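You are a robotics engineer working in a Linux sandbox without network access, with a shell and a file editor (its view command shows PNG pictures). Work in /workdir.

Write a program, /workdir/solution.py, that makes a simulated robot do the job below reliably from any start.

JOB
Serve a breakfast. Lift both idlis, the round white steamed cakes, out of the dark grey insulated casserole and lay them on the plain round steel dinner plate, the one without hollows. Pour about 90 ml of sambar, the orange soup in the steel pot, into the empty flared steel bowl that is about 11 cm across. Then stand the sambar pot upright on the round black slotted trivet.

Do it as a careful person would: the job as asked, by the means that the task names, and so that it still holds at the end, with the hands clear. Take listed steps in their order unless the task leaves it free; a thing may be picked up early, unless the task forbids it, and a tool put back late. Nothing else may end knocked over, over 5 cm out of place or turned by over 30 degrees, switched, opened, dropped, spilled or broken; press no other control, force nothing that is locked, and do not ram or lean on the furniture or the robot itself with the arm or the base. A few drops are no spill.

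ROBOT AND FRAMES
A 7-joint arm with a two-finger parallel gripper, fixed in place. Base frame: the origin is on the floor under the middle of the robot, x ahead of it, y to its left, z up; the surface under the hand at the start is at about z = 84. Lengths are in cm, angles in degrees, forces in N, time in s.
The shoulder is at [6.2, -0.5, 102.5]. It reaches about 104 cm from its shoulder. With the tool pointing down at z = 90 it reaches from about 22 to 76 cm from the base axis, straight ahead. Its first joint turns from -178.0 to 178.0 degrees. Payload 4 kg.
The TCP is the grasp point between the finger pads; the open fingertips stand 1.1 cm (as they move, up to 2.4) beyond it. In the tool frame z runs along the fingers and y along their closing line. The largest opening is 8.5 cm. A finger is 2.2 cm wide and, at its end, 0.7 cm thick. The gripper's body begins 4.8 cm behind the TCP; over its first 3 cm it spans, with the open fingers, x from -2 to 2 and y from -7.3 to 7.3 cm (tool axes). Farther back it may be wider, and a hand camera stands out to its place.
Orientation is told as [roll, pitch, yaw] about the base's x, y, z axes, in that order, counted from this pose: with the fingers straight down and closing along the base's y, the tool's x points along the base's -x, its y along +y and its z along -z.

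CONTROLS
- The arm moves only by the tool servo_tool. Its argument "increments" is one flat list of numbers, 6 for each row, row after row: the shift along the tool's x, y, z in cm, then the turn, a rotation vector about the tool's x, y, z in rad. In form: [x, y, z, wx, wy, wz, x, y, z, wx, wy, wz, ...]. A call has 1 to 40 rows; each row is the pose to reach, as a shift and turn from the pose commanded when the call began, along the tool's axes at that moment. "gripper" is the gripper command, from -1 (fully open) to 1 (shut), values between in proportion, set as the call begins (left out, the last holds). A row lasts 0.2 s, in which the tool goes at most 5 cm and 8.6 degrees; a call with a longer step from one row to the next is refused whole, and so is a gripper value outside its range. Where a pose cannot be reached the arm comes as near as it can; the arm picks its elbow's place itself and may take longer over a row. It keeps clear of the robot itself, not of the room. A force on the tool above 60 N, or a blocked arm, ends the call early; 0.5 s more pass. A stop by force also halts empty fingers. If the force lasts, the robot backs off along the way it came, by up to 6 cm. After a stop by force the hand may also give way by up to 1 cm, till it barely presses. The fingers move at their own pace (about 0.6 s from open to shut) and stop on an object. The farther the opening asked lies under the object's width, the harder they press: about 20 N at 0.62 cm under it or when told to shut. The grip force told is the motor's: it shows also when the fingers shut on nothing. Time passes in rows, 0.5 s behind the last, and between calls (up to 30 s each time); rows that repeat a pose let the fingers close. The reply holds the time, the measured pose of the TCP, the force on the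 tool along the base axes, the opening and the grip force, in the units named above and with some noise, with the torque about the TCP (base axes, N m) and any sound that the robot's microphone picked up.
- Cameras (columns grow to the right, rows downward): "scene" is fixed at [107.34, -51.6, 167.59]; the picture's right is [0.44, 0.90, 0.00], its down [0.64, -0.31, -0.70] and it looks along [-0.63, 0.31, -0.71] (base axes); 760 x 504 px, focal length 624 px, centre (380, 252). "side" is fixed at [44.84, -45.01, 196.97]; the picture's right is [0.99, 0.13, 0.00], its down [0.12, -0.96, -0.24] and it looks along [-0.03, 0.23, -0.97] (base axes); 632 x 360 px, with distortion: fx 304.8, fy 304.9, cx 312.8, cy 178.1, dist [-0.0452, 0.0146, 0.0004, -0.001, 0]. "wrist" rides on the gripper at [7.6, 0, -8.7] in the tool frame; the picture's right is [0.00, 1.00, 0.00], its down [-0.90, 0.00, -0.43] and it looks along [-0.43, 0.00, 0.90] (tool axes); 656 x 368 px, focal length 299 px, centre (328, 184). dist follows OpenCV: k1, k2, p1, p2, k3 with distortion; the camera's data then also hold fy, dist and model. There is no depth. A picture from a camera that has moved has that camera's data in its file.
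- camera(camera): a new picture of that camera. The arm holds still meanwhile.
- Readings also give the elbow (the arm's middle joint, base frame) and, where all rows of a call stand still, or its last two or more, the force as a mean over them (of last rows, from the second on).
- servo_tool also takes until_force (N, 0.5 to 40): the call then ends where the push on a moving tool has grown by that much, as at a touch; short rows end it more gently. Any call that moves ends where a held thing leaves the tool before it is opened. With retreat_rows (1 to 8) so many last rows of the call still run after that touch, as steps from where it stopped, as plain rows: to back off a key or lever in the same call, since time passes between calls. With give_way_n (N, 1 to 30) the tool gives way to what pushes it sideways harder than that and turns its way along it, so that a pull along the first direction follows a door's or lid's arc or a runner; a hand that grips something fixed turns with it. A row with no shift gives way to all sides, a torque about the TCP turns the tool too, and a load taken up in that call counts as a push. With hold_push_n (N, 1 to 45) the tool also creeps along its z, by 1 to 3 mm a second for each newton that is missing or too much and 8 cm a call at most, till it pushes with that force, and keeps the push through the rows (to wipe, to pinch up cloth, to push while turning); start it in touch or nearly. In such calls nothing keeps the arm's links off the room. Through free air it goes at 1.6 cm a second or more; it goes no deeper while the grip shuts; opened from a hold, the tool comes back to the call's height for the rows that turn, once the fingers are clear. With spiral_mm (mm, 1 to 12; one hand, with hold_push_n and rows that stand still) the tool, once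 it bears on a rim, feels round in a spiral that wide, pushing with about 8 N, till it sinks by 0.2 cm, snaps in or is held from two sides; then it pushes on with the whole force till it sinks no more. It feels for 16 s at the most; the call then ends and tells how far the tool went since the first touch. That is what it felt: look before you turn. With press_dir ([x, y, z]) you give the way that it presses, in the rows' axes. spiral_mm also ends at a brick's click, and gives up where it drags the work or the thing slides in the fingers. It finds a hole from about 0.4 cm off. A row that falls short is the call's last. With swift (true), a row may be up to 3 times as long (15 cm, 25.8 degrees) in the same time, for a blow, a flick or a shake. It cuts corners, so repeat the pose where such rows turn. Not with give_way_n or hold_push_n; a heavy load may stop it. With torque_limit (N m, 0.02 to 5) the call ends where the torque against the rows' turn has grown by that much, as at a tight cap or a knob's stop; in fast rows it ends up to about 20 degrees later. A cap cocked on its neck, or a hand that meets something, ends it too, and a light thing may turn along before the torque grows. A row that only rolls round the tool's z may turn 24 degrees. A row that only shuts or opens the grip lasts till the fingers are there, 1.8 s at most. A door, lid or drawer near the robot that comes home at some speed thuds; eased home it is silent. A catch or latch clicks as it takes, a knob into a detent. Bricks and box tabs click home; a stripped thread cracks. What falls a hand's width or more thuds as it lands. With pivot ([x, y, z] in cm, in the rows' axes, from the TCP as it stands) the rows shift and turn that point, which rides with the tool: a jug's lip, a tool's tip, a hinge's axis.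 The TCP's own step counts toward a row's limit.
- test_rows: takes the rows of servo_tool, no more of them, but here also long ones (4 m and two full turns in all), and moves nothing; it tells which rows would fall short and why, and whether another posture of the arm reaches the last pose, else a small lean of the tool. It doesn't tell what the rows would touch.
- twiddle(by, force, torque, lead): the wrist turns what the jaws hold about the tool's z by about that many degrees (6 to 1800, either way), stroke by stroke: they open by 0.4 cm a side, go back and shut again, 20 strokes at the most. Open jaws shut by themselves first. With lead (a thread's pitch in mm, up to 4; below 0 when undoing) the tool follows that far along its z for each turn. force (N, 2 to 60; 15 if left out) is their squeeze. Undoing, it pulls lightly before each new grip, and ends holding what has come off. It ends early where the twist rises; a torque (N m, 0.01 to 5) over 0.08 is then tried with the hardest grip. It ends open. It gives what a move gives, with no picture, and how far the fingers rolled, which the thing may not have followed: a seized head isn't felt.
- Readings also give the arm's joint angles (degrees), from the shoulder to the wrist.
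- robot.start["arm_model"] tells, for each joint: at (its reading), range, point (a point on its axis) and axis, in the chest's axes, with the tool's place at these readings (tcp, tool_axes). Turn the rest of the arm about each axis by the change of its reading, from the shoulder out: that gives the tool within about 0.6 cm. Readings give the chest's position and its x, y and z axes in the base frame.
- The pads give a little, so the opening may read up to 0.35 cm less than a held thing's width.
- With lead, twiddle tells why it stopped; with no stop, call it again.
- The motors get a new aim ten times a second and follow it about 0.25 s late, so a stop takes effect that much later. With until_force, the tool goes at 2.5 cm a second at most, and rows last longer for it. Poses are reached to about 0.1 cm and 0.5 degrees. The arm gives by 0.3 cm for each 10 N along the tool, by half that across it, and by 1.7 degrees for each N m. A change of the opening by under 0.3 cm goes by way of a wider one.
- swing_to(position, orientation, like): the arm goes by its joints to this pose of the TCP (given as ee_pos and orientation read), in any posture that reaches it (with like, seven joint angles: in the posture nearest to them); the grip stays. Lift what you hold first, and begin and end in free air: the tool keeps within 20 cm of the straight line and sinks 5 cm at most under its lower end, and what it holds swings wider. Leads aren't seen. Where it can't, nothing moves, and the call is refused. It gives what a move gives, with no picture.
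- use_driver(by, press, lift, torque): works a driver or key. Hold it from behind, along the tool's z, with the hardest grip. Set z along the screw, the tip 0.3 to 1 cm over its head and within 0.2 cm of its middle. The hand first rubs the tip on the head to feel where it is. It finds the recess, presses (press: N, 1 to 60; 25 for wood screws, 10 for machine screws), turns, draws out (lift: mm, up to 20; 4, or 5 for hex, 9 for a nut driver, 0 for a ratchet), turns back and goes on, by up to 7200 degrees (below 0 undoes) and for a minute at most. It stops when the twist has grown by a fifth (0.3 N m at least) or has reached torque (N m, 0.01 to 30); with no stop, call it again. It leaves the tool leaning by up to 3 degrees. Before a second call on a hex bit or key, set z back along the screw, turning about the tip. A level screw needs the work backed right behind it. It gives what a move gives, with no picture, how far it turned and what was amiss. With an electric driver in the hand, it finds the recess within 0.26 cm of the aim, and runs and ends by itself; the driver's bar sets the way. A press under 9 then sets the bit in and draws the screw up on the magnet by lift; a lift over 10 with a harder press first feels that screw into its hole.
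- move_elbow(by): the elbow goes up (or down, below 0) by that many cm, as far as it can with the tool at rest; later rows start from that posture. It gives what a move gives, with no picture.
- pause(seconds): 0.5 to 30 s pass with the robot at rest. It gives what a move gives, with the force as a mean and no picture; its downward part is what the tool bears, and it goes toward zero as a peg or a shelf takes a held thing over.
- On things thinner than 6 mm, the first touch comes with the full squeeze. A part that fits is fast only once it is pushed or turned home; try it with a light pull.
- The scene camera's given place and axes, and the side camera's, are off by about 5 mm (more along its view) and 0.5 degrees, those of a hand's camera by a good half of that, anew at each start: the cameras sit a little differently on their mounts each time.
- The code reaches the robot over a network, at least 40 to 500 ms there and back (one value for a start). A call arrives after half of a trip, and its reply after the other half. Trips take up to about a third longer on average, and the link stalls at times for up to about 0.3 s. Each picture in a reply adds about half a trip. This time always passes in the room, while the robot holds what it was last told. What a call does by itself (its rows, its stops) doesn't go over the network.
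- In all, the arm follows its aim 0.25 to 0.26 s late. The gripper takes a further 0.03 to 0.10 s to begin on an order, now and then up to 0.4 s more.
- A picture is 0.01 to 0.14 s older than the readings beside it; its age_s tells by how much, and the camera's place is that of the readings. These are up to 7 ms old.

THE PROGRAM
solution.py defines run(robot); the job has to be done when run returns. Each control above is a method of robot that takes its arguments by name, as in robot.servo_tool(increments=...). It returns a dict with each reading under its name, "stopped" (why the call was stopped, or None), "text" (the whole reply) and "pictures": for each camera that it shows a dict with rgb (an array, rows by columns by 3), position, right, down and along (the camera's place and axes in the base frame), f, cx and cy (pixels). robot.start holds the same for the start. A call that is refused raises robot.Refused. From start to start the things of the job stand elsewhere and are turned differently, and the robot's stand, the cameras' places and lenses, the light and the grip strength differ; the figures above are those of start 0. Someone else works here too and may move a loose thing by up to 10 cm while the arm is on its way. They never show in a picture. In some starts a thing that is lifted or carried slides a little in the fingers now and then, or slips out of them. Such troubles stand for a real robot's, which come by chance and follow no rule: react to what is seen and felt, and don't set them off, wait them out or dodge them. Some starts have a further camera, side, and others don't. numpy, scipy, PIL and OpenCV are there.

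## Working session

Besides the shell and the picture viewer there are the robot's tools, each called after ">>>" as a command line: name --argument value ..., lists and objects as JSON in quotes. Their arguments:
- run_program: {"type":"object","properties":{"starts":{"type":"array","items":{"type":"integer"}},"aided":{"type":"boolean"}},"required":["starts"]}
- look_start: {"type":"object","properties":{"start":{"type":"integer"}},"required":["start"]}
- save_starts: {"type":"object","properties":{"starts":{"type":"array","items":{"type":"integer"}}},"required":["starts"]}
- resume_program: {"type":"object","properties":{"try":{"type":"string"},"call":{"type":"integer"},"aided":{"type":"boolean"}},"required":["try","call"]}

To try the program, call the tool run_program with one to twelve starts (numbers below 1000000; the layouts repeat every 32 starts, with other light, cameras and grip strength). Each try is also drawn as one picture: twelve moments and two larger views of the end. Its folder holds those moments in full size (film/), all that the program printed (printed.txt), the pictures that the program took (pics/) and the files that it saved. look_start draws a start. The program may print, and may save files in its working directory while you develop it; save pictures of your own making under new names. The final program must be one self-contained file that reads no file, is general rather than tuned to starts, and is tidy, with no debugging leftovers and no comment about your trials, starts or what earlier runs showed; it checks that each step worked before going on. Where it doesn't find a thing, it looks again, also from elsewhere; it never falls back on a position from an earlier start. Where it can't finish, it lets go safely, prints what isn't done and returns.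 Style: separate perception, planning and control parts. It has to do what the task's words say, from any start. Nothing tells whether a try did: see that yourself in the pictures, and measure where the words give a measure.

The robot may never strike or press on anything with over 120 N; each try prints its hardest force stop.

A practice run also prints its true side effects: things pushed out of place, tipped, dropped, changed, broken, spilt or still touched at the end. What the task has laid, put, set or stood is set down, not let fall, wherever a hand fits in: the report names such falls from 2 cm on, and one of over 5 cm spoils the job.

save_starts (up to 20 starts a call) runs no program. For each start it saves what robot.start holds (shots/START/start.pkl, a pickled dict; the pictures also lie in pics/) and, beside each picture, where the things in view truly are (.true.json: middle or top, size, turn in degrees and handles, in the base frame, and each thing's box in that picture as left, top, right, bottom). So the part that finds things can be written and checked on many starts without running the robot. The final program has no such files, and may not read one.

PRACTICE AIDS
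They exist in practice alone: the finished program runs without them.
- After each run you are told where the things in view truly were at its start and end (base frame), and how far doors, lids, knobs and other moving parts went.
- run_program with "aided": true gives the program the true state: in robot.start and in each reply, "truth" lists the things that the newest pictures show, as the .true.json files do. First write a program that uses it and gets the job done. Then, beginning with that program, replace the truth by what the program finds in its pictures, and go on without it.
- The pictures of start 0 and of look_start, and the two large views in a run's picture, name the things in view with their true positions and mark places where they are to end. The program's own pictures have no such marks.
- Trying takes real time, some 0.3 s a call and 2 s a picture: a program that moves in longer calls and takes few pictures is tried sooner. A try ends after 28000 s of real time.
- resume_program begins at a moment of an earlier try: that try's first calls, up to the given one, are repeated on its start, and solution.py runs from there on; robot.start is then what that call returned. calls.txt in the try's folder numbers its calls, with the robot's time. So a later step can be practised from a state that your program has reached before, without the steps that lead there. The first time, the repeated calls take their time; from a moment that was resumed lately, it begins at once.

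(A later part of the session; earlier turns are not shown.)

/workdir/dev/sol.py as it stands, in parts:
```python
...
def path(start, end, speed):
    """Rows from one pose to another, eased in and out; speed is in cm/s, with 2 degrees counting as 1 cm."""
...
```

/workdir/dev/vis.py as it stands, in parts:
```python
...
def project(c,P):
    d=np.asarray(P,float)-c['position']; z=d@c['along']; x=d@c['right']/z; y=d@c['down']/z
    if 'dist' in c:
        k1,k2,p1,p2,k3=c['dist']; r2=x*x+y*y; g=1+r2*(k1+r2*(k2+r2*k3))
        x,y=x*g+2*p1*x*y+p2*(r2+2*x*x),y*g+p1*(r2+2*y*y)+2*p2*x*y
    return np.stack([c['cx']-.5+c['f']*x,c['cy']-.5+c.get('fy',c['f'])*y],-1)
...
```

```bash
cd /workdir && cat src/1_perception.py
```

```text
# ----------------------------------------------------------------------------------------------
# Perception
# ----------------------------------------------------------------------------------------------

class Picture:
    """A camera's picture, freed of lens distortion."""

    def __init__(self, data):
        self.eye = np.array(data["position"], float)
        self.focal = data["f"]
        lens = np.array([[data["f"], 0.0, data["cx"] - 0.5],
                         [0.0, data.get("fy", data["f"]), data["cy"] - 0.5], [0.0, 0.0, 1.0]])
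        self.rgb = np.ascontiguousarray(data["rgb"], np.float32)
        if data.get("dist") is not None:
            self.rgb = cv2.undistort(self.rgb, lens, np.array(data["dist"], float))
        self.matrix = lens @ np.array([data["right"], data["down"], data["along"]], float)
        self.typical = np.median(self.rgb[::4, ::4].reshape(-1, 3), axis=0) + 10.0
        logs = cv2.GaussianBlur(np.log(self.rgb + 10.0), (0, 0), 0.8)
        self.brightness = logs.mean(-1)
        self.redness = logs[..., 0] - logs[..., 2]

    def project(self, points):
        """Pixel places (column, row) of points in the base frame."""
        rays = (points - self.eye) @ self.matrix.T
        return rays[..., :2] / np.maximum(rays[..., 2:], 1e-3)

    def shows(self, pixels):
        return ((pixels > 2) & (pixels < np.array(self.rgb.shape[1::-1]) - 3)).all(-1)

    def contrast(self, field, curves, reach):
        """Along closed curves (curve, point, xyz): the field's value `reach` pixels inside less that
        outside, and the length in pixels that each point stands for (0 out of the picture)."""
        pixels = self.project(curves).astype(np.float32)
        along = (np.roll(pixels, -1, 1) - np.roll(pixels, 1, 1)) / 2
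        length = np.linalg.norm(along, axis=-1) + 1e-6
        inward = along[..., ::-1] * np.float32([reach, -reach]) / length[..., None]
        inner, outer = (cv2.remap(field, side, None, cv2.INTER_LINEAR, borderMode=cv2.BORDER_REPLICATE)
                        for side in (pixels + inward, pixels - inward))
        return inner - outer, length * self.shows(pixels)


@dataclass(frozen=True)
class Layer:
    """What a picture shows of one level plane, on a top view's grid."""
    rgb: np.ndarray
    seen: np.ndarray
    slope: np.ndarray       # the gradient of log brightness, as a complex number
    edge: np.ndarray        # its doubled angle, with a length that saturates at 1


class TopView:
    """A picture redrawn from straight above, so that level circles are circles of true size."""

    def __init__(self, picture, low, high):
        self.picture = picture
        self.origin = np.array(low, float)
        distance = np.linalg.norm(above((self.origin + high) / 2, 4.0) - picture.eye)
        self.step = float(np.clip(distance / picture.focal, 0.08, 0.3))
        self.x, self.y = np.meshgrid(np.arange(low[0], high[0], self.step),
                                     np.arange(low[1], high[1], self.step), indexing="ij")
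        self.layers = {}

    def layer(self, height):
        if height not in self.layers:
            rays = self.picture.matrix @ np.column_stack([
                [0.0, self.step, 0.0], [self.step, 0.0, 0.0], above(self.origin, height) - self.picture.eye])
            size, flags = self.x.shape[::-1], cv2.INTER_LINEAR | cv2.WARP_INVERSE_MAP
            rgb = cv2.warpPerspective(self.picture.rgb, rays, size, flags=flags, borderMode=cv2.BORDER_REPLICATE)
            frame = np.pad(np.ones(np.array(self.picture.rgb.shape[:2]) - 6, np.float32), 3)
            rows, columns = np.ogrid[:size[1], :size[0]]
            ahead = rays[2, 0] * columns + rays[2, 1] * rows + rays[2, 2] > 1.0
            seen = cv2.warpPerspective(frame, rays, size, flags=flags) * ahead
            grey = cv2.GaussianBlur(np.log(cv2.cvtColor(rgb, cv2.COLOR_RGB2GRAY) + 20.0), (0, 0), 0.9)
            slope = seen * (cv2.Sobel(grey, cv2.CV_32F, 0, 1) + 1j * cv2.Sobel(grey, cv2.CV_32F, 1, 0)) / 8
            self.layers[height] = Layer(rgb, seen, slope, slope ** 2 / (np.abs(slope) ** 2 + 0.02 ** 2))
        return self.layers[height]

    def match_ring(self, field, radius, harmonic, width=0.0):
        """For each centre, how well the field's directions follow a circle around it (-1 to 1)."""
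        width = max(width, 0.8 * self.step)
        half = int((radius + 3 * width) / self.step)
        offsets = self.step * np.add.outer(np.arange(-half, half + 1), 1j * np.arange(-half, half + 1))
        weight = np.exp(-0.5 * ((np.abs(offsets) - radius) / width) ** 2)
        kernel = weight / weight.sum() * np.exp(1j * harmonic * np.angle(offsets))
        return sum(cv2.filter2D(part(field).astype(np.float32), -1, part(kernel).astype(np.float32),
                                borderType=cv2.BORDER_CONSTANT) for part in (np.real, np.imag))

    def peaks(self, score, least):
        """The local maxima of a score map as (score, xy), best first."""
        span = np.ones((int(2.5 / self.step),) * 2, np.uint8)
        cells = np.argwhere((score >= least) & (score == cv2.dilate(score, span)))
        found = [(float(score[i, j]), np.array([self.x[i, j], self.y[i, j]])) for i, j in cells]
        return sorted(found, key=lambda peak: -peak[0])

    def inside(self, xy, radius, height):
        """The colours, gradients and edges that are seen within a disc."""
        layer = self.layer(height)
        disc = ((self.x - xy[0]) ** 2 + (self.y - xy[1]) ** 2 < radius ** 2) & (layer.seen > 0.99)
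        return layer.rgb[disc] + 10.0, layer.slope[disc], layer.edge[disc]


def looks_like(kind, view, xy, base):
    """Whether what lies within the ring at xy has this kind's colour and texture."""
    radius, height = SHAPES[kind].rings[-1]
    rgb, slope, edge = view.inside(xy, 0.85 * radius, base + height)
    if len(rgb) < 30:
        return False
    typical = view.picture.typical
    orange = np.mean(rgb[:, 0] / rgb[:, 2] > 1.5 * min(typical[0] / typical[2], 1.3))
    busy = np.mean(np.abs(slope) > 0.03)
    if kind == "pot":
        return orange > 0.4
    if kind == "trivet":
        return abs(edge.mean()) > 0.4
    if kind == "plate":
        return orange < 0.2 and busy < 0.2 and rgb.mean() > 1.2 * typical.mean()
    if kind == "mould":
        return orange < 0.2 and busy > 0.22
    return True


def find_in_view(kind, view, others, least, base=0.0):
    """The best (score, xy) for a kind that stands at this height clear of the others, or None."""
    shape = SHAPES[kind]
    score = np.mean([view.match_ring(view.layer(base + height).edge, radius, 2)
                     for radius, height in shape.rings], 0)
    for value, xy in view.peaks(score, least)[:20]:
        apart = all(gap(xy, place) > shape.radius + SHAPES[other].radius - 5.0
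                    for other, place in others.items() if other != kind)
        if apart and looks_like(kind, view, xy, base):
            return value, xy
    return None


def find_near(kind, picture, guess, within, least, base=0.0):
    """The best (score, xy) for a kind close to a guess, or None."""
    reach = within + SHAPES[kind].radius + 1.0
    found = find_in_view(kind, TopView(picture, guess - reach, guess + reach), {}, least, base)
    return found if found and gap(found[1], guess) <= within else None


def survey(pictures, known):
    """The places of the round things that these pictures show, none of them on top of a known one."""
    views = [TopView(picture, *COUNTER_AREA) for picture in pictures]
    things = {}
    for kind, shape in SHAPES.items():
        least = 0.42 if len(shape.rings) > 1 else 0.6
        found = [hit for hit in (find_in_view(kind, view, {**known, **things}, least) for view in views) if hit]
        if found:
            things[kind] = max(found, key=lambda hit: hit[0])[1]
    return things


def climb(score, trials, reaches):
    """The best (score, parameters): each round draws new trials around the best of the last."""
    random = np.random.default_rng(0)
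    for reach in reaches:
        values = score(trials, reach)
        best = trials[np.argsort(-values)[:20]]
        trials = np.vstack([best, random.multivariate_normal(best[:6].mean(0), 2 * np.cov(best.T), 300)])
    return float(values.max()), best[0]


def fit_idli(picture, xy, height):
    """The (score, xy) of the oval outline that fits best near xy."""
    unit = circle(1.0, 0.0, np.arange(0, 360, 5))
    cos, sin = unit[:, 0], unit[:, 1]
    pixel = np.linalg.norm(above(xy, height) - picture.eye) / picture.focal

    def score(trials, reach):
        radii = IDLI_RADIUS + trials[:, 2:] @ np.array([np.ones(len(unit)), cos ** 2 - sin ** 2, 2 * cos * sin])
        curves = radii[..., None] * unit + above(xy, height) + np.pad(trials[:, :2], ((0, 0), (0, 1)))[:, None]
        brighter, length = picture.contrast(picture.brightness, curves, max(reach / pixel, 1.2))
        creamier, _ = picture.contrast(picture.redness, curves, max(reach / pixel, 1.2))
        brighter, creamier = brighter / 0.1 * (length > 0), creamier / 0.04 * (length > 0)
        edge = np.tanh(np.abs(brighter) + np.maximum(creamier, 0.0)).mean(1)
        one_sided = np.maximum(np.tanh(brighter).mean(1), np.tanh(creamier).mean(1))
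        return 0.65 * edge + 0.35 * one_sided - 0.3 * (trials[:, 2:] ** 2).sum(1)

    trials = np.random.default_rng(0).normal(0.0, [0.4, 0.4, 0.2, 0.15, 0.15], (600, 5))
    value, best = climb(score, trials, (0.3, 0.25, 0.2, 0.17, 0.17, 0.17))
    return value, xy + best[:2]


def find_idlis(picture, centre, within, floor, least=0.72):
    """The places of the idlis that lie within a disc on a floor at this height, the clearest first."""
    reach, height = within + IDLI_RADIUS + 1.0, floor + IDLI_THICKNESS / 2
    view = TopView(picture, centre - reach, centre + reach)
    layer = view.layer(height)
    outline = view.match_ring(layer.edge, IDLI_RADIUS, 2, 0.2)
    one_sided = np.abs(view.match_ring(layer.slope / (np.abs(layer.slope) + 0.02), IDLI_RADIUS, 1, 0.2))
    rough = [xy for _, xy in view.peaks(outline + 0.5 * one_sided, 0.12) if gap(xy, centre) < within]
    idlis = []
    for value, xy in sorted((fit_idli(picture, xy, height) for xy in rough[:8]), key=lambda fit: -fit[0]):
        if value > least and all(gap(xy, other) > 1.5 * IDLI_RADIUS for other in idlis):
            idlis.append(xy)
    return idlis


def soup_in_bowl(picture, xy):
    """The volume of soup in the bowl at xy, from how high its edge stands under the bowl's rim."""
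    rgb = TopView(picture, xy - 4.0, xy + 4.0).inside(xy, 3.0, 1.0)[0]
    if len(rgb) == 0 or np.median(rgb[:, 0] / rgb[:, 2]) < 1.4:
        return 0.0
    unit = circle(1.0, 0.0, np.arange(0, 360, 3))

    def edge(curves, reach):
        return np.tanh(np.abs(picture.contrast(picture.brightness, curves, reach)[0]) / 0.3).mean(1)

    def rim_score(shifts, reach):
        return sum(edge(radius * unit + above(xy, height) + shifts[:, None], reach) for radius, height in BOWL.rings)

    shift = climb(rim_score, np.random.default_rng(0).normal(0.0, [0.15, 0.15, 0.5], (400, 3)), (2, 1.5, 1, 1, 1))[1]
    levels = np.arange(0.1, 4.3, 0.02)
    radii = np.interp(levels, *BOWL_PROFILE)
    curves = radii[:, None, None] * unit + above(xy, 0.0) + shift + levels[:, None, None] * UP
    return float(np.sum(np.pi * radii[:np.argmax(edge(curves, 1.0))] ** 2) * 0.02)


def slipped_by(slips):
    """The pot's shifts and turns for rows of (slide down, shift, swing, sag, twist) about the pinch."""
    pinch = np.array([-POT_WALL_RADIUS, 0.0, POT.height - 3.0])
    turns = Rotation.from_rotvec(np.radians(slips[:, 2:])).as_matrix()
    return pinch - turns @ pinch + np.outer(slips[:, 1], [1.0, 0.0, 0.0]) - np.outer(slips[:, 0], UP), turns


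def fit_held_pot(picture, expected, offset, slides):
    """The (score, slip) that lays the pot's flange best on the hand camera's picture.

    The slip counts from the expected pose, less the camera's own offset; each of the slides starts a search."""
    def flange(slips, reach):
        shifts, turns = slipped_by(slips + offset)
        total = 0.0
        for ring, inner in zip(POT.rings, (False, True)):
            curves = expected.place(circle(*ring, np.arange(0, 360, 3)) @ turns.transpose(0, 2, 1) + shifts[:, None])
            step, length = picture.contrast(picture.redness if inner else picture.brightness, curves, reach)
            edge = np.tanh(step / 0.3) if inner else 0.6 * np.tanh(np.abs(step) / 0.15)
            total = total + ((edge - 0.2) * np.minimum(length, 20.0)).sum(1)
        return total

    def likely(slides_down):
        """The mean and the spread of the other four numbers: a pot that slides far also sags."""
        sag = np.interp(slides_down, [0.0, 1.5, 4.0], [0.0, 2.0, 12.0])[:, None]
        return sag * [0.0, 0.0, 1.0, 0.0], [0.25, 2.0, 1.5, 3.0] + sag * [0.04, 0.5, 0.7, 0.3]

    def score(slips, reach):
        mean, spread = likely(slips[:, 0])
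        return flange(slips, reach) - 3.0 * (((slips[:, 1:] - mean) / spread) ** 2).sum(1)

    random, fits = np.random.default_rng(0), []
    for slide in slides:
        down = random.normal(slide, 0.3 + 0.15 * slide, 800)
        trials = np.column_stack([down, random.normal(*likely(down))])
        fits.append(climb(score, trials, (12, 9, 7, 5, 4, 3, 2.5, 2, 2, 2, 2)))
    return max(fits, key=lambda fit: fit[0])
```

```bash
cd /workdir && cat src/2_planning.py
```

```text
# ----------------------------------------------------------------------------------------------
# Planning
# ----------------------------------------------------------------------------------------------

WRIST_BEHIND_TCP = 31.0
WRIST_RANGE = (33.0, 72.3)      # comfortable distances of the wrist from the shoulder
ROW_TIME = 0.2
TRAVEL_HEIGHT = 16.0            # a TCP height at which the hand and an idli clear all vessels
IDLI_GRIP_HEIGHT = 2.2          # the TCP over the floor that the idli lies on
POT_GRIP_DEPTH = 4.1
POT_GRIP_LEAN = 11.0            # the pads take the wall at this angle, so that the pot hangs level
POT_CLEARANCE = 2.5
LIP_BEFORE_CENTRE = ((0.0, 35.0), (6.2, 2.0))       # tilts, and how far the lip stays from the bowl's centre

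OPEN_HAND = np.array([(x, side * y, z) for side in (-1, 1) for x, y, z in (
    (-1.1, 4.3, 1.1), (1.1, 4.3, 1.1), (-1.1, 5.6, 0.5), (1.1, 5.6, 0.5), (-2.0, 7.3, -3.0), (2.0, 7.3, -3.0),
    (-2.0, 7.3, -7.0), (2.0, 7.3, -7.0), (10.5, 2.5, -7.0), (8.0, 2.5, -6.5), (-6.0, 2.5, -8.0))])
POT_HULL = np.vstack([np.zeros((1, 3))] + [circle(radius, z, np.arange(0, 360, 10)) for radius, z in (
    (POT_WALL_RADIUS, 0.0), (POT_WALL_RADIUS, 3.5), (POT_WALL_RADIUS, 7.0), (POT.radius, POT.height))])


def azimuth(point):
    return bearing(point[:2] - SHOULDER[:2])


def hand_pose(point, spin=0.0, pitch=0.0):
    """Fingers down. With no spin the camera is on the outer side; pitch tips the fingers toward it."""
    return Pose(point, turn(UP, azimuth(point) + 180.0 + spin) @ TOOL_DOWN @ turn([0, 1, 0], pitch))


def in_reach(pose):
    return WRIST_RANGE[0] <= np.linalg.norm(pose.place([0.0, 0.0, -WRIST_BEHIND_TCP]) - SHOULDER) <= WRIST_RANGE[1]


def stretched(pose):
    """The pose with the fingers leaned outward as far as it takes to reach it."""
    leaned = (Pose(pose.p, turn(heading(azimuth(pose.p) + 90.0), -lean) @ pose.R) for lean in range(30))
    return next((candidate for candidate in leaned if in_reach(candidate)), pose)


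def coordinates(pose):
    """Radius, azimuth, height, spin and lean vector: straight lines in these keep the joints in range."""
    _, _, z, w = Rotation.from_matrix(pose.R @ TOOL_DOWN).as_quat()
    yaw = 2 * np.degrees(np.arctan2(z, w))
    lean = Rotation.from_matrix(TOOL_DOWN @ turn(UP, -yaw) @ pose.R).as_rotvec()
    return np.array([gap(pose.p, SHOULDER), azimuth(pose.p), pose.p[2],
                     wrap(yaw - azimuth(pose.p) - 180.0), *np.degrees(lean)])


def from_coordinates(values):
    radius, angle, z, spin = values[:4]
    point = SHOULDER + radius * heading(angle) + (z - SHOULDER[2]) * UP
    return Pose(point, hand_pose(point, spin).R @ Rotation.from_rotvec(np.radians(values[4:])).as_matrix())


def path(start, end, speed):
    """Rows from one pose to another, eased in and out; speed is in cm/s, with 2 degrees counting as 1 cm."""
    first = coordinates(start)
    change = coordinates(end) - first
    shift = np.linalg.norm([change[0], change[2], np.radians(change[1]) * (first[0] + max(change[0], 0.0))])
    angle = np.hypot(change[1] + change[3], np.linalg.norm(change[4:]))
    count = max(int(np.ceil(max(shift, angle / 2) / speed / ROW_TIME)), 3)
    shares = np.arange(1, count + 1) / count
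    return [from_coordinates(first + change * share ** 2 * (3 - 2 * share)) for share in shares]


def viewpoint(target, distance, spin=0.0):
    """A tool pose from which the hand camera looks at the target, as steeply as the arm allows."""
    sight = np.array([-np.sin(np.radians(CAMERA_PITCH)), 0.0, np.cos(np.radians(CAMERA_PITCH))])
    for pitch in (22.0, 15.0, 8.0, 0.0, 30.0, 38.0, 46.0):
        axes = hand_pose(target, spin, pitch).R
        pose = Pose(target - axes @ (CAMERA_PLACE + distance * sight), axes)
        if in_reach(pose) and gap(pose.place([0.0, 0.0, -WRIST_BEHIND_TCP]), SHOULDER) > 18.0:
            break
    return Pose(np.array([*pose.p[:2], max(pose.p[2], COUNTER_Z + TRAVEL_HEIGHT)]), pose.R)


def clearance(points, obstacles):
    """The least distance of the points from upright cylinders or rings, given as (xy, shape)."""
    least = np.inf
    for xy, shape in obstacles:
        radii = np.linalg.norm(points[:, :2] - xy, axis=1)
        beside = np.maximum(radii - shape.radius, shape.hollow - radii)
        least = min(least, np.maximum(beside, points[:, 2] - COUNTER_Z - shape.height).min())
    return least


def floor_at(xy, places):
    """The height of what a thing at xy lies on."""
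    return max([SHAPES[kind].floor for kind, place in places.items() if gap(xy, place) < SHAPES[kind].radius],
               default=0.0)


def raised(pose, height):
    """The tool pose straight over this one with the TCP at that height."""
    return stretched(Pose(above(pose.p, height), pose.R))


def drawn_back(pose):
    """The tool pose drawn back along the fingers, till they are clear of the pot."""
    return pose.shifted(-10.0 * pose.R[:, 2])


def idli_hand_pose(xy, places, other_idlis):
    """The pose in which the open hand stands around an idli at xy with the most room, or None."""
    floor = floor_at(xy, places)
    obstacles = [(place, SHAPES[kind]) for kind, place in places.items() if kind != "trivet"]
    obstacles += [(place, Shape(IDLI_RADIUS + 0.1, floor + IDLI_THICKNESS)) for place in other_idlis]
    options = []
    for spin in range(-130, 131, 10):
        for pitch in (0, 3, 6, 9, 12, 16, 20, -5, -10, -15):
            pose = hand_pose(above(xy, floor + IDLI_GRIP_HEIGHT), spin, pitch)
            if in_reach(pose):
                way = (pose, raised(pose, floor + 6.0), raised(pose, floor + 10.0))
                room = clearance(np.vstack([step.place(OPEN_HAND) for step in way]), obstacles)
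                options.append((min(room, 1.2) - 0.03 * abs(pitch) - 0.002 * abs(spin), room, pose))
    _, room, pose = max(options, key=lambda option: option[0], default=(0, -np.inf, None))
    return pose if room > -0.3 else None


def spot_on_plate(plate, taken):
    """Where the next idli goes: beside the plate's centre, opposite to one that lies there."""
    if not taken:
        return plate + 4.3 * heading(azimuth(plate))[:2]
    out = np.clip(2 * IDLI_RADIUS + 1.0 - gap(plate, taken[0]), 4.0, PLATE.hollow - IDLI_RADIUS - 0.3)
    return plate + out * heading(bearing(plate - taken[0]))[:2]


def standing_pot(xy, facing, base):
    """A pot's pose: its origin is the middle of its underside, its x runs from the hand to the lip."""
    return Pose(above(xy, base), turn(UP, facing))


def pot_grip():
    """The pot's pose in the tool frame, with its wall deep between the pads."""
    axes = turn([0, 1, 0], -POT_GRIP_LEAN) @ turn(UP, 90.0) @ TOOL_DOWN
    return Pose(np.array([-8.9, 0.0, POT.height - 0.3]) + POT_GRIP_DEPTH * axes[:, 2], axes).inverse()


def standing_facing(xy, base, places, liked):
    """The facing, near the one liked, at which the hand has room at a pot that stands at xy, or None."""
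    obstacles = [(place, SHAPES[kind]) for kind, place in places.items() if kind not in ("pot", "trivet", "plate")]
    options = []
    for facing in azimuth(xy) + np.arange(10.0, 171.0, 10.0):
        hand = standing_pot(xy, facing, base) @ pot_grip().inverse()
        if in_reach(hand) and in_reach(drawn_back(hand)):
            room = clearance(hand.place(OPEN_HAND), obstacles)
            options.append((min(room, 1.5) - 0.005 * abs(wrap(facing - liked)), facing))
    return max(options, default=(0, None))[1]


def hovering(pot, places):
    """The pot's pose moved up or down, till it just clears the counter and the things under it."""
    points = pot.place(POT_HULL)
    ground = np.zeros(len(points))
    for kind, xy in places.items():
        if kind != "pot":
            over = np.linalg.norm(points[:, :2] - xy, axis=1) < SHAPES[kind].radius + 1.2
            ground[over] = np.maximum(ground[over], SHAPES[kind].height)
    return pot.shifted(np.max(COUNTER_Z + ground + POT_CLEARANCE - points[:, 2]) * UP)


def carrying_leg(pot, xy, facing, places, length=12.0):
    """The pot's poses for the next stretch of the way to xy, and whether that stretch is the last."""
    here = bearing(pot.R[:, 0])
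    swing = wrap(facing - azimuth(xy) - 90.0) - wrap(here - azimuth(pot.p) - 90.0) + azimuth(xy) - azimuth(pot.p)
    share = 1.0 / max(np.ceil(gap(pot.p, xy) / length), np.ceil(abs(swing) / 35.0), 1.0)
    steps = [standing_pot(pot.p[:2] + (xy - pot.p[:2]) * t, here + swing * t, 0.0) for t in np.linspace(0, share, 9)]
    lift = max(hovering(step, places).p[2] for step in steps) - COUNTER_Z
    poses = [steps[-1].shifted(lift * UP)]
    if pot.p[2] < COUNTER_Z + lift - 0.5:
        poses.insert(0, steps[0].shifted(lift * UP))
    return poses, share == 1.0


def free_spot(xy, toward, places):
    """The first place on the way from xy toward a known free one at which the pot can stand."""
    for share in np.linspace(0.0, 1.0, 30):
        spot = xy + (toward - xy) * share
        if all(gap(spot, place) > SHAPES[kind].radius + POT.radius for kind, place in places.items() if kind != "pot"):
            break
    return spot


def pouring_pose(places, facing, tilt):
    """The pot's pose at this tilt: low over the counter, its wall clear of the bowl, its lip over it."""
    lip = np.array([POT.radius, 0.0, POT.height])
    axes = turn(UP, facing) @ turn([0, 1, 0], tilt)
    aim = above(places["bowl"], 0.0) - np.interp(tilt, *LIP_BEFORE_CENTRE) * heading(facing)
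    pot = hovering(Pose(aim - axes @ lip, axes), {kind: xy for kind, xy in places.items() if kind != "bowl"})
    return pot.shifted(max(COUNTER_Z + BOWL.height + 2.3 - pot.place(lip)[2], 0.0) * UP)


def pouring_facings(places):
    """The directions in which the arm may pour, the best first: low, near the pot and across the arm."""
    options = []
    for offset in range(50, 141, 5):
        facing = azimuth(places["bowl"]) + offset
        pots = [pouring_pose(places, facing, tilt) for tilt in (0, 20, 40, 58)]
        if all(in_reach(pot @ pot_grip().inverse()) for pot in pots):
            lifts = [pot.place(POT_HULL)[:, 2].min() - COUNTER_Z - POT_CLEARANCE for pot in pots]
            options.append((lifts[0] + 3 * lifts[-1] + 0.1 * gap(pots[0].p, places["pot"])
                            + 0.05 * abs(offset - 85), facing))
    return [facing for _, facing in sorted(options)]
```

```bash
cd /workdir && cat src/3_control.py src/4_task.py; cat dev/hook.py dev/vis.py
```

```text
# ----------------------------------------------------------------------------------------------
# Control
# ----------------------------------------------------------------------------------------------

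FREE_SPEED = 13.0
CARRY_SPEED = 6.0
TOUCH_FORCE = 6.0
WEIGHING_NOISE = 0.16           # N, of the mean force over one second


class Arm:
    """Moves, grips and senses; pose and reply always hold the newest readings."""

    def __init__(self, robot):
        self.robot = robot
        self.read(robot.start)

    def read(self, reply):
        self.reply = reply
        axes = Rotation.from_euler("xyz", reply["orientation"], degrees=True).as_matrix() @ TOOL_DOWN
        self.pose = Pose(np.array(reply["ee_pos"], float), axes)

    def increments(self, poses):
        steps = [self.pose.inverse() @ pose for pose in poses]
        return [float(value) for step in steps for value in (*step.p, *Rotation.from_matrix(step.R).as_rotvec())]

    def follow(self, poses, **options):
        """Runs through the poses; false if it was stopped or fell short."""
        for first in range(0, len(poses), 37):
            part = poses[first:first + 37]
            self.read(self.robot.servo_tool(increments=self.increments(part + part[-1:] * 3), **options))
            if self.reply["stopped"] or np.linalg.norm(self.pose.p - part[-1].p) > 1.5:
                return False
        return True

    def move(self, *goals, speed=FREE_SPEED, **options):
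        starts = (self.pose,) + goals[:-1]
        return self.follow([row for start, goal in zip(starts, goals) for row in path(start, goal, speed)], **options)

    def feel(self, goal, speed=2.0):
        """Moves gently; false if it touched something on the way."""
        return self.move(goal, speed=speed, until_force=TOUCH_FORCE)

    def rise(self, height=TRAVEL_HEIGHT, speed=FREE_SPEED):
        return self.pose.p[2] > COUNTER_Z + height - 0.5 or self.move(raised(self.pose, height), speed=speed)

    def travel(self, goal):
        """Takes the empty hand over the vessels to a pose; by the joints, if rows don't get it there."""
        self.rise()
        if not self.move(goal):
            self.swing(goal)

    def swing(self, goal):
        """Goes to a pose in the posture with the elbow up, which leaves the most room in all joints."""
        self.rise(TRAVEL_HEIGHT + 15.0)
        orientation = Rotation.from_matrix(goal.R @ TOOL_DOWN).as_euler("xyz", degrees=True)
        self.read(self.robot.swing_to(position=goal.p.tolist(), orientation=orientation.tolist(),
                                      like=[azimuth(goal.p), 20.0, 0.0, 80.0, 0.0, 80.0, 0.0]))

    def reaches(self, poses):
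        return not self.robot.test_rows(increments=self.increments(poses)).get("would fall short")

    def grip(self, opening):
        self.read(self.robot.servo_tool(increments=[0.0] * 18, gripper=1.0 - 2.0 * opening / MAX_OPENING))

    def weigh(self, seconds):
        """The mean load on the hand."""
        parts, loads = int(np.ceil(seconds / 30.0)), []
        for _ in range(parts):
            self.read(self.robot.pause(seconds=seconds / parts))
            loads.append(-self.reply["mean force"][2])
        return float(np.mean(loads))

    def picture(self, camera="wrist"):
        return Picture(self.robot.camera(camera=camera)["pictures"][camera])


class Counter:
    """Keeps track of where the things on the counter are."""

    def __init__(self, arm):
        self.arm = arm
        start = arm.robot.start["pictures"]
        self.fixed_cameras = [camera for camera in start if camera != "wrist"]
        self.places = survey([Picture(start[camera]) for camera in self.fixed_cameras], {})
        self.sightings = {}     # (kind, fixed camera): where that camera last saw it

    def overlook(self, xy):
        """Looks down on the surroundings of xy from high up, and notes what stands there."""
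        self.arm.travel(viewpoint(above(xy, 0.0), 52.0))
        picture = self.arm.picture()
        self.places.update(survey([picture], self.places))
        return picture

    def search(self, kind):
        """Looks for a thing all over the counter, with the hand camera and the fixed ones."""
        self.places.pop(kind, None)
        for angle in (0.0, 45.0, -45.0, 70.0, -70.0):
            self.overlook(SHOULDER[:2] + 48.0 * heading(angle)[:2])
            if kind not in self.places:
                pictures = [self.arm.picture(camera) for camera in self.fixed_cameras]
                self.places.update({**survey(pictures, self.places), **self.places})
            if kind in self.places:
                return
        raise Unfinished(f"the {kind} is nowhere to be seen")

    def spot(self, kind, picture, least=0.4):
        """Notes where a close picture shows the thing, and tells how far off that is; inf if it doesn't show it."""
        guess = self.places[kind]
        bases = (0.0, TRIVET.height) if kind == "pot" else (0.0,)
        hits = [hit for hit in (find_near(kind, picture, guess, 13.0, least, base) for base in bases) if hit]
        if not hits:
            return np.inf
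        self.places[kind] = max(hits, key=lambda hit: hit[0])[1]
        return gap(self.places[kind], guess)

    def look_at(self, kind):
        """Finds the thing anew from close above, and returns that picture."""
        shape, misses = SHAPES[kind], 0
        for _ in range(7):
            if kind not in self.places or misses == 3:
                self.search(kind)
                misses = 0
            distance = max(2.6 * shape.radius, 22.0) + 7.0 * misses
            self.arm.travel(viewpoint(above(self.places[kind], shape.height), distance, (0, 30, -30)[misses]))
            picture = self.arm.picture()
            off = self.spot(kind, picture)
            if off < 3.0:
                return picture
            misses += off == np.inf
        raise Unfinished(f"the {kind} can't be seen from close by")

    def has_moved(self, kind):
        """Whether the fixed cameras show that the thing has left its place; None if it is hidden from them."""
        place, verdict = self.places[kind], None
        for camera in self.fixed_cameras:
            picture, before = self.arm.picture(camera), self.sightings.get((kind, camera), place)
            before = before if gap(before, place) < 3.0 else place
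            if find_near(kind, picture, before, 1.8, 0.35):
                return False
            hit = find_near(kind, picture, place, 13.0, 0.45)
            if hit:
                self.sightings[kind, camera] = self.places[kind] = hit[1]
                verdict = True
        return verdict


class IdliServer:
    """Takes the idlis from the casserole to the plate."""

    OPENING = 5.0       # squeezes an idli enough to hold it, and leaves it whole
    ON_PLATE = PLATE.hollow - IDLI_RADIUS + 0.3

    def __init__(self, arm, counter):
        self.arm, self.counter, self.places = arm, counter, counter.places
        self.laid = []      # the places of the idlis on the plate, from its centre

    def idlis_in(self, kind, within, expected):
        """The idlis in a vessel; it looks from other sides too while it sees fewer than expected."""
        floor, most = SHAPES[kind].floor, []
        picture = self.counter.look_at(kind)
        for spin in (40.0, -40.0, None):
            most = max(find_idlis(picture, self.places[kind], within, floor)[:IDLI_COUNT], most, key=len)
            if len(most) >= expected or spin is None:
                return most
            self.arm.travel(viewpoint(above(self.places[kind], floor), 30.0, spin))
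            picture = self.arm.picture()

    def stray_idlis(self):
        """The idlis that lie about on the way from the casserole to the plate."""
        casserole, plate = self.places["casserole"], self.places["plate"]
        for share, spin in ((0.6, 0.0), (0.9, 30.0), (0.4, -30.0)):
            centre = casserole + (plate - casserole) * share
            self.arm.travel(viewpoint(above(centre, 0.0), 36.0, spin))
            found = [xy for xy in find_idlis(self.arm.picture(), centre, 20.0, 0.0, least=0.78)
                     if gap(xy, plate) > self.ON_PLATE and all(gap(xy, place) > SHAPES[kind].radius
                     for kind, place in self.places.items() if kind not in ("plate", "trivet"))]
            if found:
                return found
        return []

    def holds(self):
        """Whether the fingers press on something; a weak reading is repeated."""
        forces = [self.arm.reply["finger_force"]]
        while np.mean(forces) < 0.7 and len(forces) < 5:
            self.arm.weigh(0.5)
            forces.append(self.arm.reply["finger_force"])
        return np.mean(forces) > 0.4

    def pick(self, xy, others):
        """Grips the idli at xy and lifts it; false if it wasn't there or didn't come along."""
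        floor, pose = floor_at(xy, self.places), idli_hand_pose(xy, self.places, others)
        if pose is None:
            return False
        self.arm.travel(raised(pose, TRAVEL_HEIGHT))
        self.arm.grip(MAX_OPENING)
        for height in (floor + 6.5, pose.p[2] - COUNTER_Z):
            seen = find_idlis(self.arm.picture(), xy, 1.8, floor, least=0.65)
            if not (seen and self.arm.feel(raised(Pose(above(seen[0], 0.0), pose.R), height))):
                return False
        self.arm.grip(self.OPENING)
        return self.holds() and self.arm.rise(speed=CARRY_SPEED) and self.holds()

    def lay(self):
        """Lays the idli in the hand on the plate, unless it is lost on the way."""
        for _ in range(4):
            plate = self.places["plate"]
            taken = [plate + offset for offset in self.laid[-1:]]
            pose = idli_hand_pose(spot_on_plate(plate, taken), self.places, taken)
            if pose is None:
                raise Unfinished("the hand has no room over the plate")
            if not (self.arm.move(raised(pose, TRAVEL_HEIGHT), speed=1.5 * CARRY_SPEED) and self.holds()):
                return
            off = self.counter.spot("plate", self.arm.picture(), least=0.3)
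            if off < 1.2 or (off == np.inf and not self.counter.has_moved("plate")):
                break
        self.arm.move(raised(pose, PLATE.floor + 7.0), speed=CARRY_SPEED)
        self.arm.feel(pose.shifted(0.15 * UP))
        if self.holds():
            self.laid.append(pose.p[:2] - self.places["plate"])

    def let_go(self):
        if self.arm.reply["gripper_width"] < MAX_OPENING - 1.0:
            self.arm.grip(MAX_OPENING - 0.5)
        self.arm.rise(speed=CARRY_SPEED)

    def serve(self):
        self.counter.look_at("plate")
        for _ in range(4 * IDLI_COUNT):
            missing = max(IDLI_COUNT - len(self.laid), 1)
            waiting = self.idlis_in("casserole", CASSEROLE.hollow - 2.5, missing) or self.stray_idlis()
            if not waiting:
                break
            waiting.sort(key=lambda xy: gap(xy, SHOULDER))
            if self.pick(waiting[0], waiting[1:]):
                self.lay()
            self.let_go()
            seen = self.idlis_in("plate", self.ON_PLATE, len(self.laid))
            if len(seen) == IDLI_COUNT:
                return
            if len(seen) >= len(self.laid):
                self.laid = [xy - self.places["plate"] for xy in seen]
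        if waiting or len(self.laid) < IDLI_COUNT:
            raise Unfinished("an idli is missing from the plate")


class PotHandler:
    """Carries and tips the pot by its wall, and watches how it sits in the fingers."""

    OPENING = 4.25
    LONGEST_SLIDE = 1.4
    DRY_TILT = 40.0         # nothing runs out yet
    STEEPEST_TILT = 72.0
    ML_PER_DEGREE = 23.0

    def __init__(self, arm, counter):
        self.arm, self.counter, self.places = arm, counter, counter.places
        self.holding = False
        self.home = None            # where it was last picked up
        self.slip = np.zeros(5)     # how it sits in the fingers, as slipped_by counts it
        self.first_slip = None      # the same as the fingers shut
        self.first_seen = None      # what the hand camera showed of that
        self.served = 0.0

    @property
    def grip(self):
        shifts, turns = slipped_by(self.slip[None])
        return pot_grip() @ Pose(shifts[0], turns[0])

    @property
    def pose(self):
        return self.arm.pose @ self.grip

    def hand_for(self, pot):
        return pot @ self.grip.inverse()

    def move(self, *pots, speed=CARRY_SPEED):
        return self.arm.move(*map(self.hand_for, pots), speed=speed)

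    def check_hold(self):
        """Notes how the pot sits in the fingers now; false if it has slid too far to go on."""
        if self.arm.reply["gripper_width"] < 0.15 or (self.arm.reply["mean force"][2] > -3.0 and self.arm.weigh(1.0) < 3.0
                                                      and self.arm.reply["finger_force"] < 5.0):
            self.let_go()
            raise Disturbed("the pot slipped out")
        slides = (max(self.slip[0], 0.0), self.slip[0] + 0.8, 2.5, 4.5)
        _, change = fit_held_pot(self.arm.picture(), self.arm.pose @ pot_grip(), self.first_seen, slides)
        self.slip = self.first_slip + change
        return self.slip[0] < self.LONGEST_SLIDE and np.abs(self.slip[2:4]).max() < 8.0

    def advance(self, *pots):
        arrived = self.move(*pots)
        if not (self.check_hold() and arrived):
            raise Disturbed("the pot slid in the fingers or met something")

    def pick_up(self, liked_facing):
        """Grips the pot's wall from above and lifts it a little."""
        self.counter.look_at("pot")
        xy = self.places["pot"]
        base = floor_at(xy, {"trivet": self.places["trivet"]})
        facing = standing_facing(xy, base, self.places, liked_facing)
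        if facing is None:
            raise Unfinished("the pot is out of reach")
        hand = standing_pot(xy, facing, base) @ pot_grip().inverse()
        self.arm.travel(drawn_back(hand))
        self.arm.grip(self.OPENING)
        if not find_near("pot", self.arm.picture(), xy, 1.8, 0.3, base):
            raise Disturbed("the pot has moved")
        if not self.arm.feel(hand):
            self.let_go()
            raise Disturbed("the fingers met the pot's rim")
        self.arm.grip(0.0)
        self.holding, self.home = True, xy
        score, seen = fit_held_pot(self.arm.picture(), self.arm.pose @ pot_grip(), np.zeros(5), (0.0, 0.8))
        if not (0.4 < self.arm.reply["gripper_width"] < 2.0 and score > 100.0 and abs(seen[0]) < 1.6):
            self.let_go()
            raise Disturbed("the fingers missed the pot's wall")
        # The pot still stands level, so only the twist is real; the rest is the camera's own error.
        self.slip = seen * [0.0, 0.0, 0.0, 0.0, 0.8]
        self.first_slip, self.first_seen = self.slip, seen
        self.advance(self.pose.shifted(POT_CLEARANCE * UP))

    def carry(self, xy, facing, goal=None):
        """Carries the pot level and low to xy, and watches that the thing it goes to stays in its place."""
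        last = False
        while not last:
            pots, last = carrying_leg(self.pose, xy, facing, self.places)
            if goal and self.counter.has_moved(goal):
                raise Disturbed(f"the {goal} has moved")
            self.advance(*pots)

    def let_go(self):
        self.arm.grip(self.OPENING)
        self.holding = False
        self.arm.move(stretched(drawn_back(self.arm.pose)), speed=CARRY_SPEED)

    def lower(self, xy, facing, base):
        """Stands the pot on what lies at this height under it, and lets go once that bears it."""
        self.move(standing_pot(xy, facing, base + 1.2))
        self.arm.move(self.hand_for(standing_pot(xy, facing, base - 1.5)), speed=0.8, until_force=TOUCH_FORCE)
        for _ in range(12):
            if self.arm.weigh(0.5) < 3.0:
                break
            self.arm.move(self.arm.pose.shifted(-0.2 * UP))
        self.places["pot"] = self.pose.p[:2]
        self.let_go()

    def put_down(self):
        """Stands the pot on the nearest free part of the counter, if it is in the hand."""
        if not self.holding:
            return
        places, facing = self.places, bearing(self.pose.R[:, 0])
        self.move(hovering(standing_pot(self.pose.p, facing, 0.0), places))
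        spot, last = free_spot(self.pose.p[:2], self.home, places), False
        while not last:
            pots, last = carrying_leg(self.pose, spot, facing, places)
            last = not self.move(*pots) or last
        self.lower(spot, facing, floor_at(spot, {"trivet": places["trivet"]}))

    def tip(self, facing, tilt):
        """Brings the pot to this tilt at the bowl."""
        count = int(np.ceil(abs(tilt - self.pose.tilt) / 14.0))
        for step in np.linspace(self.pose.tilt, tilt, count + 1)[1:]:
            self.advance(pouring_pose(self.places, facing, step))

    def meter(self, facing):
        """Tips the pot on in ever smaller steps, till it has lost the weight of the missing soup."""
        wanted, tilt = SERVING_ML - self.served, self.DRY_TILT
        full, poured, doubt = self.arm.weigh(50.0), 0.0, 0.0
        while poured < wanted - 3.0:
            flowing = poured > 15.0
            step = float(np.clip(0.7 * (wanted - poured) / self.ML_PER_DEGREE, 0.15, 1.7))
            tilt += step
            if tilt > self.STEEPEST_TILT:
                raise Unfinished("no more sambar runs out of the pot")
            if not self.move(pouring_pose(self.places, facing, tilt), speed=1.0):
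                raise Disturbed("the pot met something")
            self.arm.weigh(5.0 if flowing else 1.5)
            seconds = 20.0 if flowing else 4.0
            weighed = (full - self.arm.weigh(seconds)) / SAMBAR_N_PER_ML
            noise = (WEIGHING_NOISE / SAMBAR_N_PER_ML) ** 2 / seconds
            expected = poured + self.ML_PER_DEGREE * step
            doubt = doubt + (0.4 * self.ML_PER_DEGREE * step) ** 2 if flowing else 1e6
            trust = doubt / (doubt + noise)
            poured, doubt = expected + trust * (weighed - expected), doubt * (1.0 - trust)
            print(f"tilt {tilt:.2f} true {self.pose.tilt:.2f} weighed {weighed:.0f} poured {poured:.0f}")  # DEV
        self.served += poured

    def pour(self, facings):
        places = self.places
        for facing in facings:
            if self.arm.reaches([self.hand_for(pouring_pose(places, facing, tilt)) for tilt in (0, 20, 40, 58)]):
                break
        else:
            raise Unfinished("the arm can't pour where the bowl stands")
        self.carry(pouring_pose(places, facing, 0.0).p[:2], facing, "bowl")
        if self.counter.has_moved("bowl"):
            raise Disturbed("the bowl has moved")
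        try:
            self.tip(facing, self.DRY_TILT)
            self.meter(facing)
        finally:
            if self.holding:
                count = int(np.ceil(self.pose.tilt / 7.0))
                tilts = np.linspace(self.pose.tilt, 0.0, 5 * count + 1)[1:]
                self.arm.follow([self.hand_for(pouring_pose(places, facing, tilt)) for tilt in tilts])
        if not self.check_hold():
            raise Disturbed("the pot slid in the fingers")

    def stand_on_trivet(self):
        places = self.places
        facing = standing_facing(places["trivet"], TRIVET.height, places, azimuth(places["trivet"]) + 90.0)
        if facing is None:
            raise Unfinished("the trivet is out of reach")
        self.carry(places["trivet"], facing, "trivet")
        self.lower(places["trivet"], facing, TRIVET.height)


# ----------------------------------------------------------------------------------------------
# The job
# ----------------------------------------------------------------------------------------------

def serve_sambar(counter, pot):
    """Pours the serving and stands the pot on the trivet; after a disturbance it looks and goes on."""
    places = counter.places
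    counter.look_at("trivet")
    for _ in range(12):
        seen = soup_in_bowl(counter.look_at("bowl"), places["bowl"])
        print("soup seen", seen, "weighed", pot.served)  # DEV
        if abs(seen - pot.served) > 30.0:
            pot.served = seen
        short = pot.served < SERVING_ML - 12.0
        if not short:
            counter.look_at("pot")
            if gap(places["pot"], places["trivet"]) < 3.0:
                return
        try:
            facings = pouring_facings(places) if short else [azimuth(places["pot"]) + 90.0]
            if not facings:
                raise Unfinished("the bowl is out of reach")
            pot.pick_up(facings[0] - azimuth(places["bowl"]) + azimuth(places["pot"]))
            if short:
                pot.pour(facings)
            pot.stand_on_trivet()
        except Disturbed as trouble:
            print(f"Going on after a disturbance: {trouble}.")
            pot.put_down()
    raise Unfinished("it was disturbed too often")


def run(robot):
    arm = Arm(robot)
    counter = Counter(arm)
    idlis, pot = IdliServer(arm, counter), PotHandler(arm, counter)
    try:
        arm.swing(hand_pose(above(SHOULDER[:2] + 45.0 * heading(-30.0)[:2], 32.0)))
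        idlis.serve()
        counter.overlook((counter.places["pot"] + counter.places["bowl"]) / 2 + [8.0, 0.0])
        serve_sambar(counter, pot)
        print("The breakfast is served.")
    except (Unfinished, robot.Refused) as reason:
        pot.put_down()
        print(f"Not done: {reason}.")
    arm.rise()


# ---- development logging (never part of the final file)
import pickle as _pickle, sys as _sys, traceback as _tb
_LOG = []
_plain_run = run
def _truth(rep):
    t = rep.get("truth") or []
    return t if isinstance(t, list) else t["things"]
class _Spy:
    def __init__(s, robot):
        s.r = robot; s.start = robot.start; s.Refused = robot.Refused; s.last = robot.start; s.n = 0; s.known = {}
    def __getattr__(s, name):
        def call(**k):
            s.n += 1
            f = _sys._getframe(1); chain = []
            while f and f.f_code.co_name != "run":
                chain.append(f.f_code.co_name); f = f.f_back
            where = "<".join(c for c in chain if c not in ("follow", "<listcomp>"))
            try: rep = getattr(s.r, name)(**k)
            except s.Refused as e:
                print(f"#{s.n} {name} {where} REFUSED {e}"); raise
            if name == "camera":
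                _LOG.append((where, k["camera"], rep, s.last)); print(f"#{s.n} pic{len(_LOG)-1} {k['camera']} {where}")
            elif name == "test_rows": print(f"#{s.n} test_rows {rep['text'][:200]!r}")
            else:
                s.last = rep
                print(f"#{s.n} t{rep['time_s']} {where} {rep['ee_pos']} {rep['orientation']} F{rep.get('mean force', rep['ft_force'])[2]} w{rep['gripper_width']} g{rep['finger_force']} q{[round(q) for q in rep['joint angles']]}", "STOP " + rep["stopped"][:90] if rep["stopped"] else "")
            for t in _truth(rep):
                if t["name"] in ("idli", "sambar pot"): continue
                key = t["name"] + ("c" if "centre" in t else "t"); p = t.get("centre", t.get("top"))
                if key in s.known and gap(s.known[key], p) > 0.5: print("   TRUTH MOVED", key, s.known[key], p)
                s.known[key] = p
            s.truth = _truth(rep) or getattr(s, "truth", [])
            return rep
        return call
def _wrap(owner, name, show):
    inner = getattr(owner, name) if not isinstance(owner, dict) else owner[name]
    def outer(*a, **k):
        out = inner(*a, **k); show(out, *a); return out
    owner.__setitem__(name, outer) if isinstance(owner, dict) else setattr(owner, name, outer)
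_NAMES = {"pot": "sambar pot", "bowl": "flared coffee bowl", "plate": "steel plate", "trivet": "trivet", "casserole": "insulated casserole"}
def _true(name): return [t for t in getattr(_SPY, "truth", []) if t["name"] == name]
def _show_near(out, kind, pic, guess, within, *a):
    t = _true(_NAMES[kind])
    print("    near", kind, within, a[1:], out and (round(out[0], 2), out[1].round(2).tolist(), "err", (out[1] - t[0].get("centre", t[0].get("top"))[:2]).round(2).tolist() if t else None))
def _show_idlis(out, *a):
    T = [np.array(t["centre"]) for t in _true("idli")]
    print("    idlis", [xy.round(2).tolist() for xy in out], "true", [t.tolist() for t in T])
def _show_hold(out, pot):
    t = _true("sambar pot")
    print("    hold", out, pot.slip.round(2), "tilt", round(pot.pose.tilt, 1), *(["true tilt", t[0]["tilt"], "err", (pot.pose.place([0, 0, 5.45]) - t[0]["centre"]).round(1)] if t else []))
def run(robot):
    global _SPY
    _SPY = _Spy(robot)
    _wrap(globals(), "find_near", _show_near); _wrap(globals(), "find_idlis", _show_idlis); _wrap(PotHandler, "check_hold", _show_hold)
    _wrap(globals(), "survey", lambda out, *a: print("    survey", {k: v.round(1).tolist() for k, v in out.items()}))
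    _wrap(globals(), "fit_held_pot", lambda out, *a: print("    fit", round(out[0]), out[1].round(2)))
    import io, contextlib
    buf = io.StringIO()
    with contextlib.redirect_stdout(buf):
        try: _plain_run(_SPY)
        except Exception: print("CRASH", _tb.format_exc())
    text = buf.getvalue(); open("trace.txt", "w").write(text)
    _pickle.dump(_LOG, open("log.pkl", "wb"))
    print("\n".join(l[:160] for l in text.splitlines() if not l.startswith(("#", "    ", "tilt")) or "REFUSED" in l)[-900:])
import numpy as np, cv2
from scipy.ndimage import map_coordinates
from scipy.optimize import least_squares
def project(c,P):
    d=np.asarray(P,float)-c['position']; z=d@c['along']; x=d@c['right']/z; y=d@c['down']/z
    if 'dist' in c:
        k1,k2,p1,p2,k3=c['dist']; r2=x*x+y*y; g=1+r2*(k1+r2*(k2+r2*k3))
        x,y=x*g+2*p1*x*y+p2*(r2+2*x*x),y*g+p1*(r2+2*y*y)+2*p2*x*y
    return np.stack([c['cx']-.5+c['f']*x,c['cy']-.5+c.get('fy',c['f'])*y],-1)
def ring(x,y,z,r,n=180):
    t=np.arange(n)*2*np.pi/n; return np.stack([x+r*np.cos(t),y+r*np.sin(t),z+0*t],-1)
def edges(c,x,y,z,r,w=3.,n=180):
    uv=project(c,ring(x,y,z,r,n)); tg=np.roll(uv,-1,0)-np.roll(uv,1,0); nr=np.stack([tg[:,1],-tg[:,0]],-1); nr/=np.linalg.norm(nr,axis=1)[:,None]
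    s=np.arange(-w-.5,w+.51,.25); q=uv[:,None]+s[None,:,None]*nr[:,None]
    im=cv2.GaussianBlur(c['rgb'].astype(np.float32),(0,0),.6)
    v=np.stack([map_coordinates(im[...,k],[q[...,1],q[...,0]],order=1,cval=np.nan) for k in range(3)],-1)
    g=np.linalg.norm(v[:,4:]-v[:,:-4],axis=-1); ok=np.isfinite(g).all(1); g=np.nan_to_num(g); j=g.argmax(1)
    ok&=(j>0)&(j<g.shape[1]-1)&(g.max(1)>6)
    return uv+s[2:-2][j][:,None]*nr,nr,ok
def fit(cs,p0,free=(0,1,2,3),ws=(4,2.5,1.5)):
    p=np.array(p0,float); free=list(free)
    for w in ws:
        E=[edges(c,*p,w) for c in cs]
        def res(v):
            q=p.copy(); q[free]=v
            return np.concatenate([((project(c,ring(*q))-e)*n).sum(1)[ok] for c,(e,n,ok) in zip(cs,E)])
        r=least_squares(res,p[free],loss='cauchy',f_scale=.5); p[free]=r.x
    return p.round(2),round(float(np.median(np.abs(r.fun))),2),len(r.fun)
def draw(c,circs,s=2):
    im=cv2.resize(c['rgb'][:,:,::-1],None,fx=s,fy=s,interpolation=cv2.INTER_CUBIC)
    for p in circs:
        for u in project(c,ring(*p,90)): cv2.circle(im,tuple(np.round((u+.5)*s-.5).astype(int).tolist()),1,(0,255,0),-1)
    return im
```

```bash
cd /workdir && cat runs/018_start0/printed.txt | tail -30; cat > dev/c1.py <<'E'
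import pickle,sys,numpy as np,cv2
sys.path.insert(0,'dev')
from vis import *
V=pickle.load(open('runs/018_start0/views.pkl','rb'))
for v in V:
    for k in ('position','right','down','along'): v[k]=np.array(v[k],float)
    print(v['position'],v['along'])
ims=[]
for v in V:
    u=project(v,np.array([51.5,31.7,87.]))
    x,y=int(u[0]),int(u[1])
    im=cv2.copyMakeBorder(v['rgb'][:,:,::-1],150,150,150,150,cv2.BORDER_CONSTANT)[y+150-120:y+150+120,x+150-120:x+150+120]
    ims.append(cv2.resize(im,None,fx=2,fy=2,interpolation=cv2.INTER_CUBIC))
cv2.imwrite('dev/t.jpg',np.vstack([np.hstack(ims[:3]),np.hstack(ims[3:6])]))
E
python3 dev/c1.py
```

```text
[ 49.  30. 100.] True
[51. 26. 97.] True
[46. 34. 97.] True
[44. 27. 96.] True
[ 53.  32. 100.] True
[48. 22. 97.] True
[ 51.65  31.73 111.25] [-2.e-04  7.e-04 -1.e+00]
[ 56.54  23.11 107.01] [-0.2205  0.3914 -0.8934]
[ 46.52  40.46 107.09] [ 0.2279 -0.3872 -0.8934]
[ 41.24  25.82 107.06] [ 0.4413  0.2545 -0.8605]
[ 59.33  36.1  109.  ] [-0.328  -0.181  -0.9272]
[ 49.04  16.97 107.09] [ 0.1003  0.5923 -0.7994]
```

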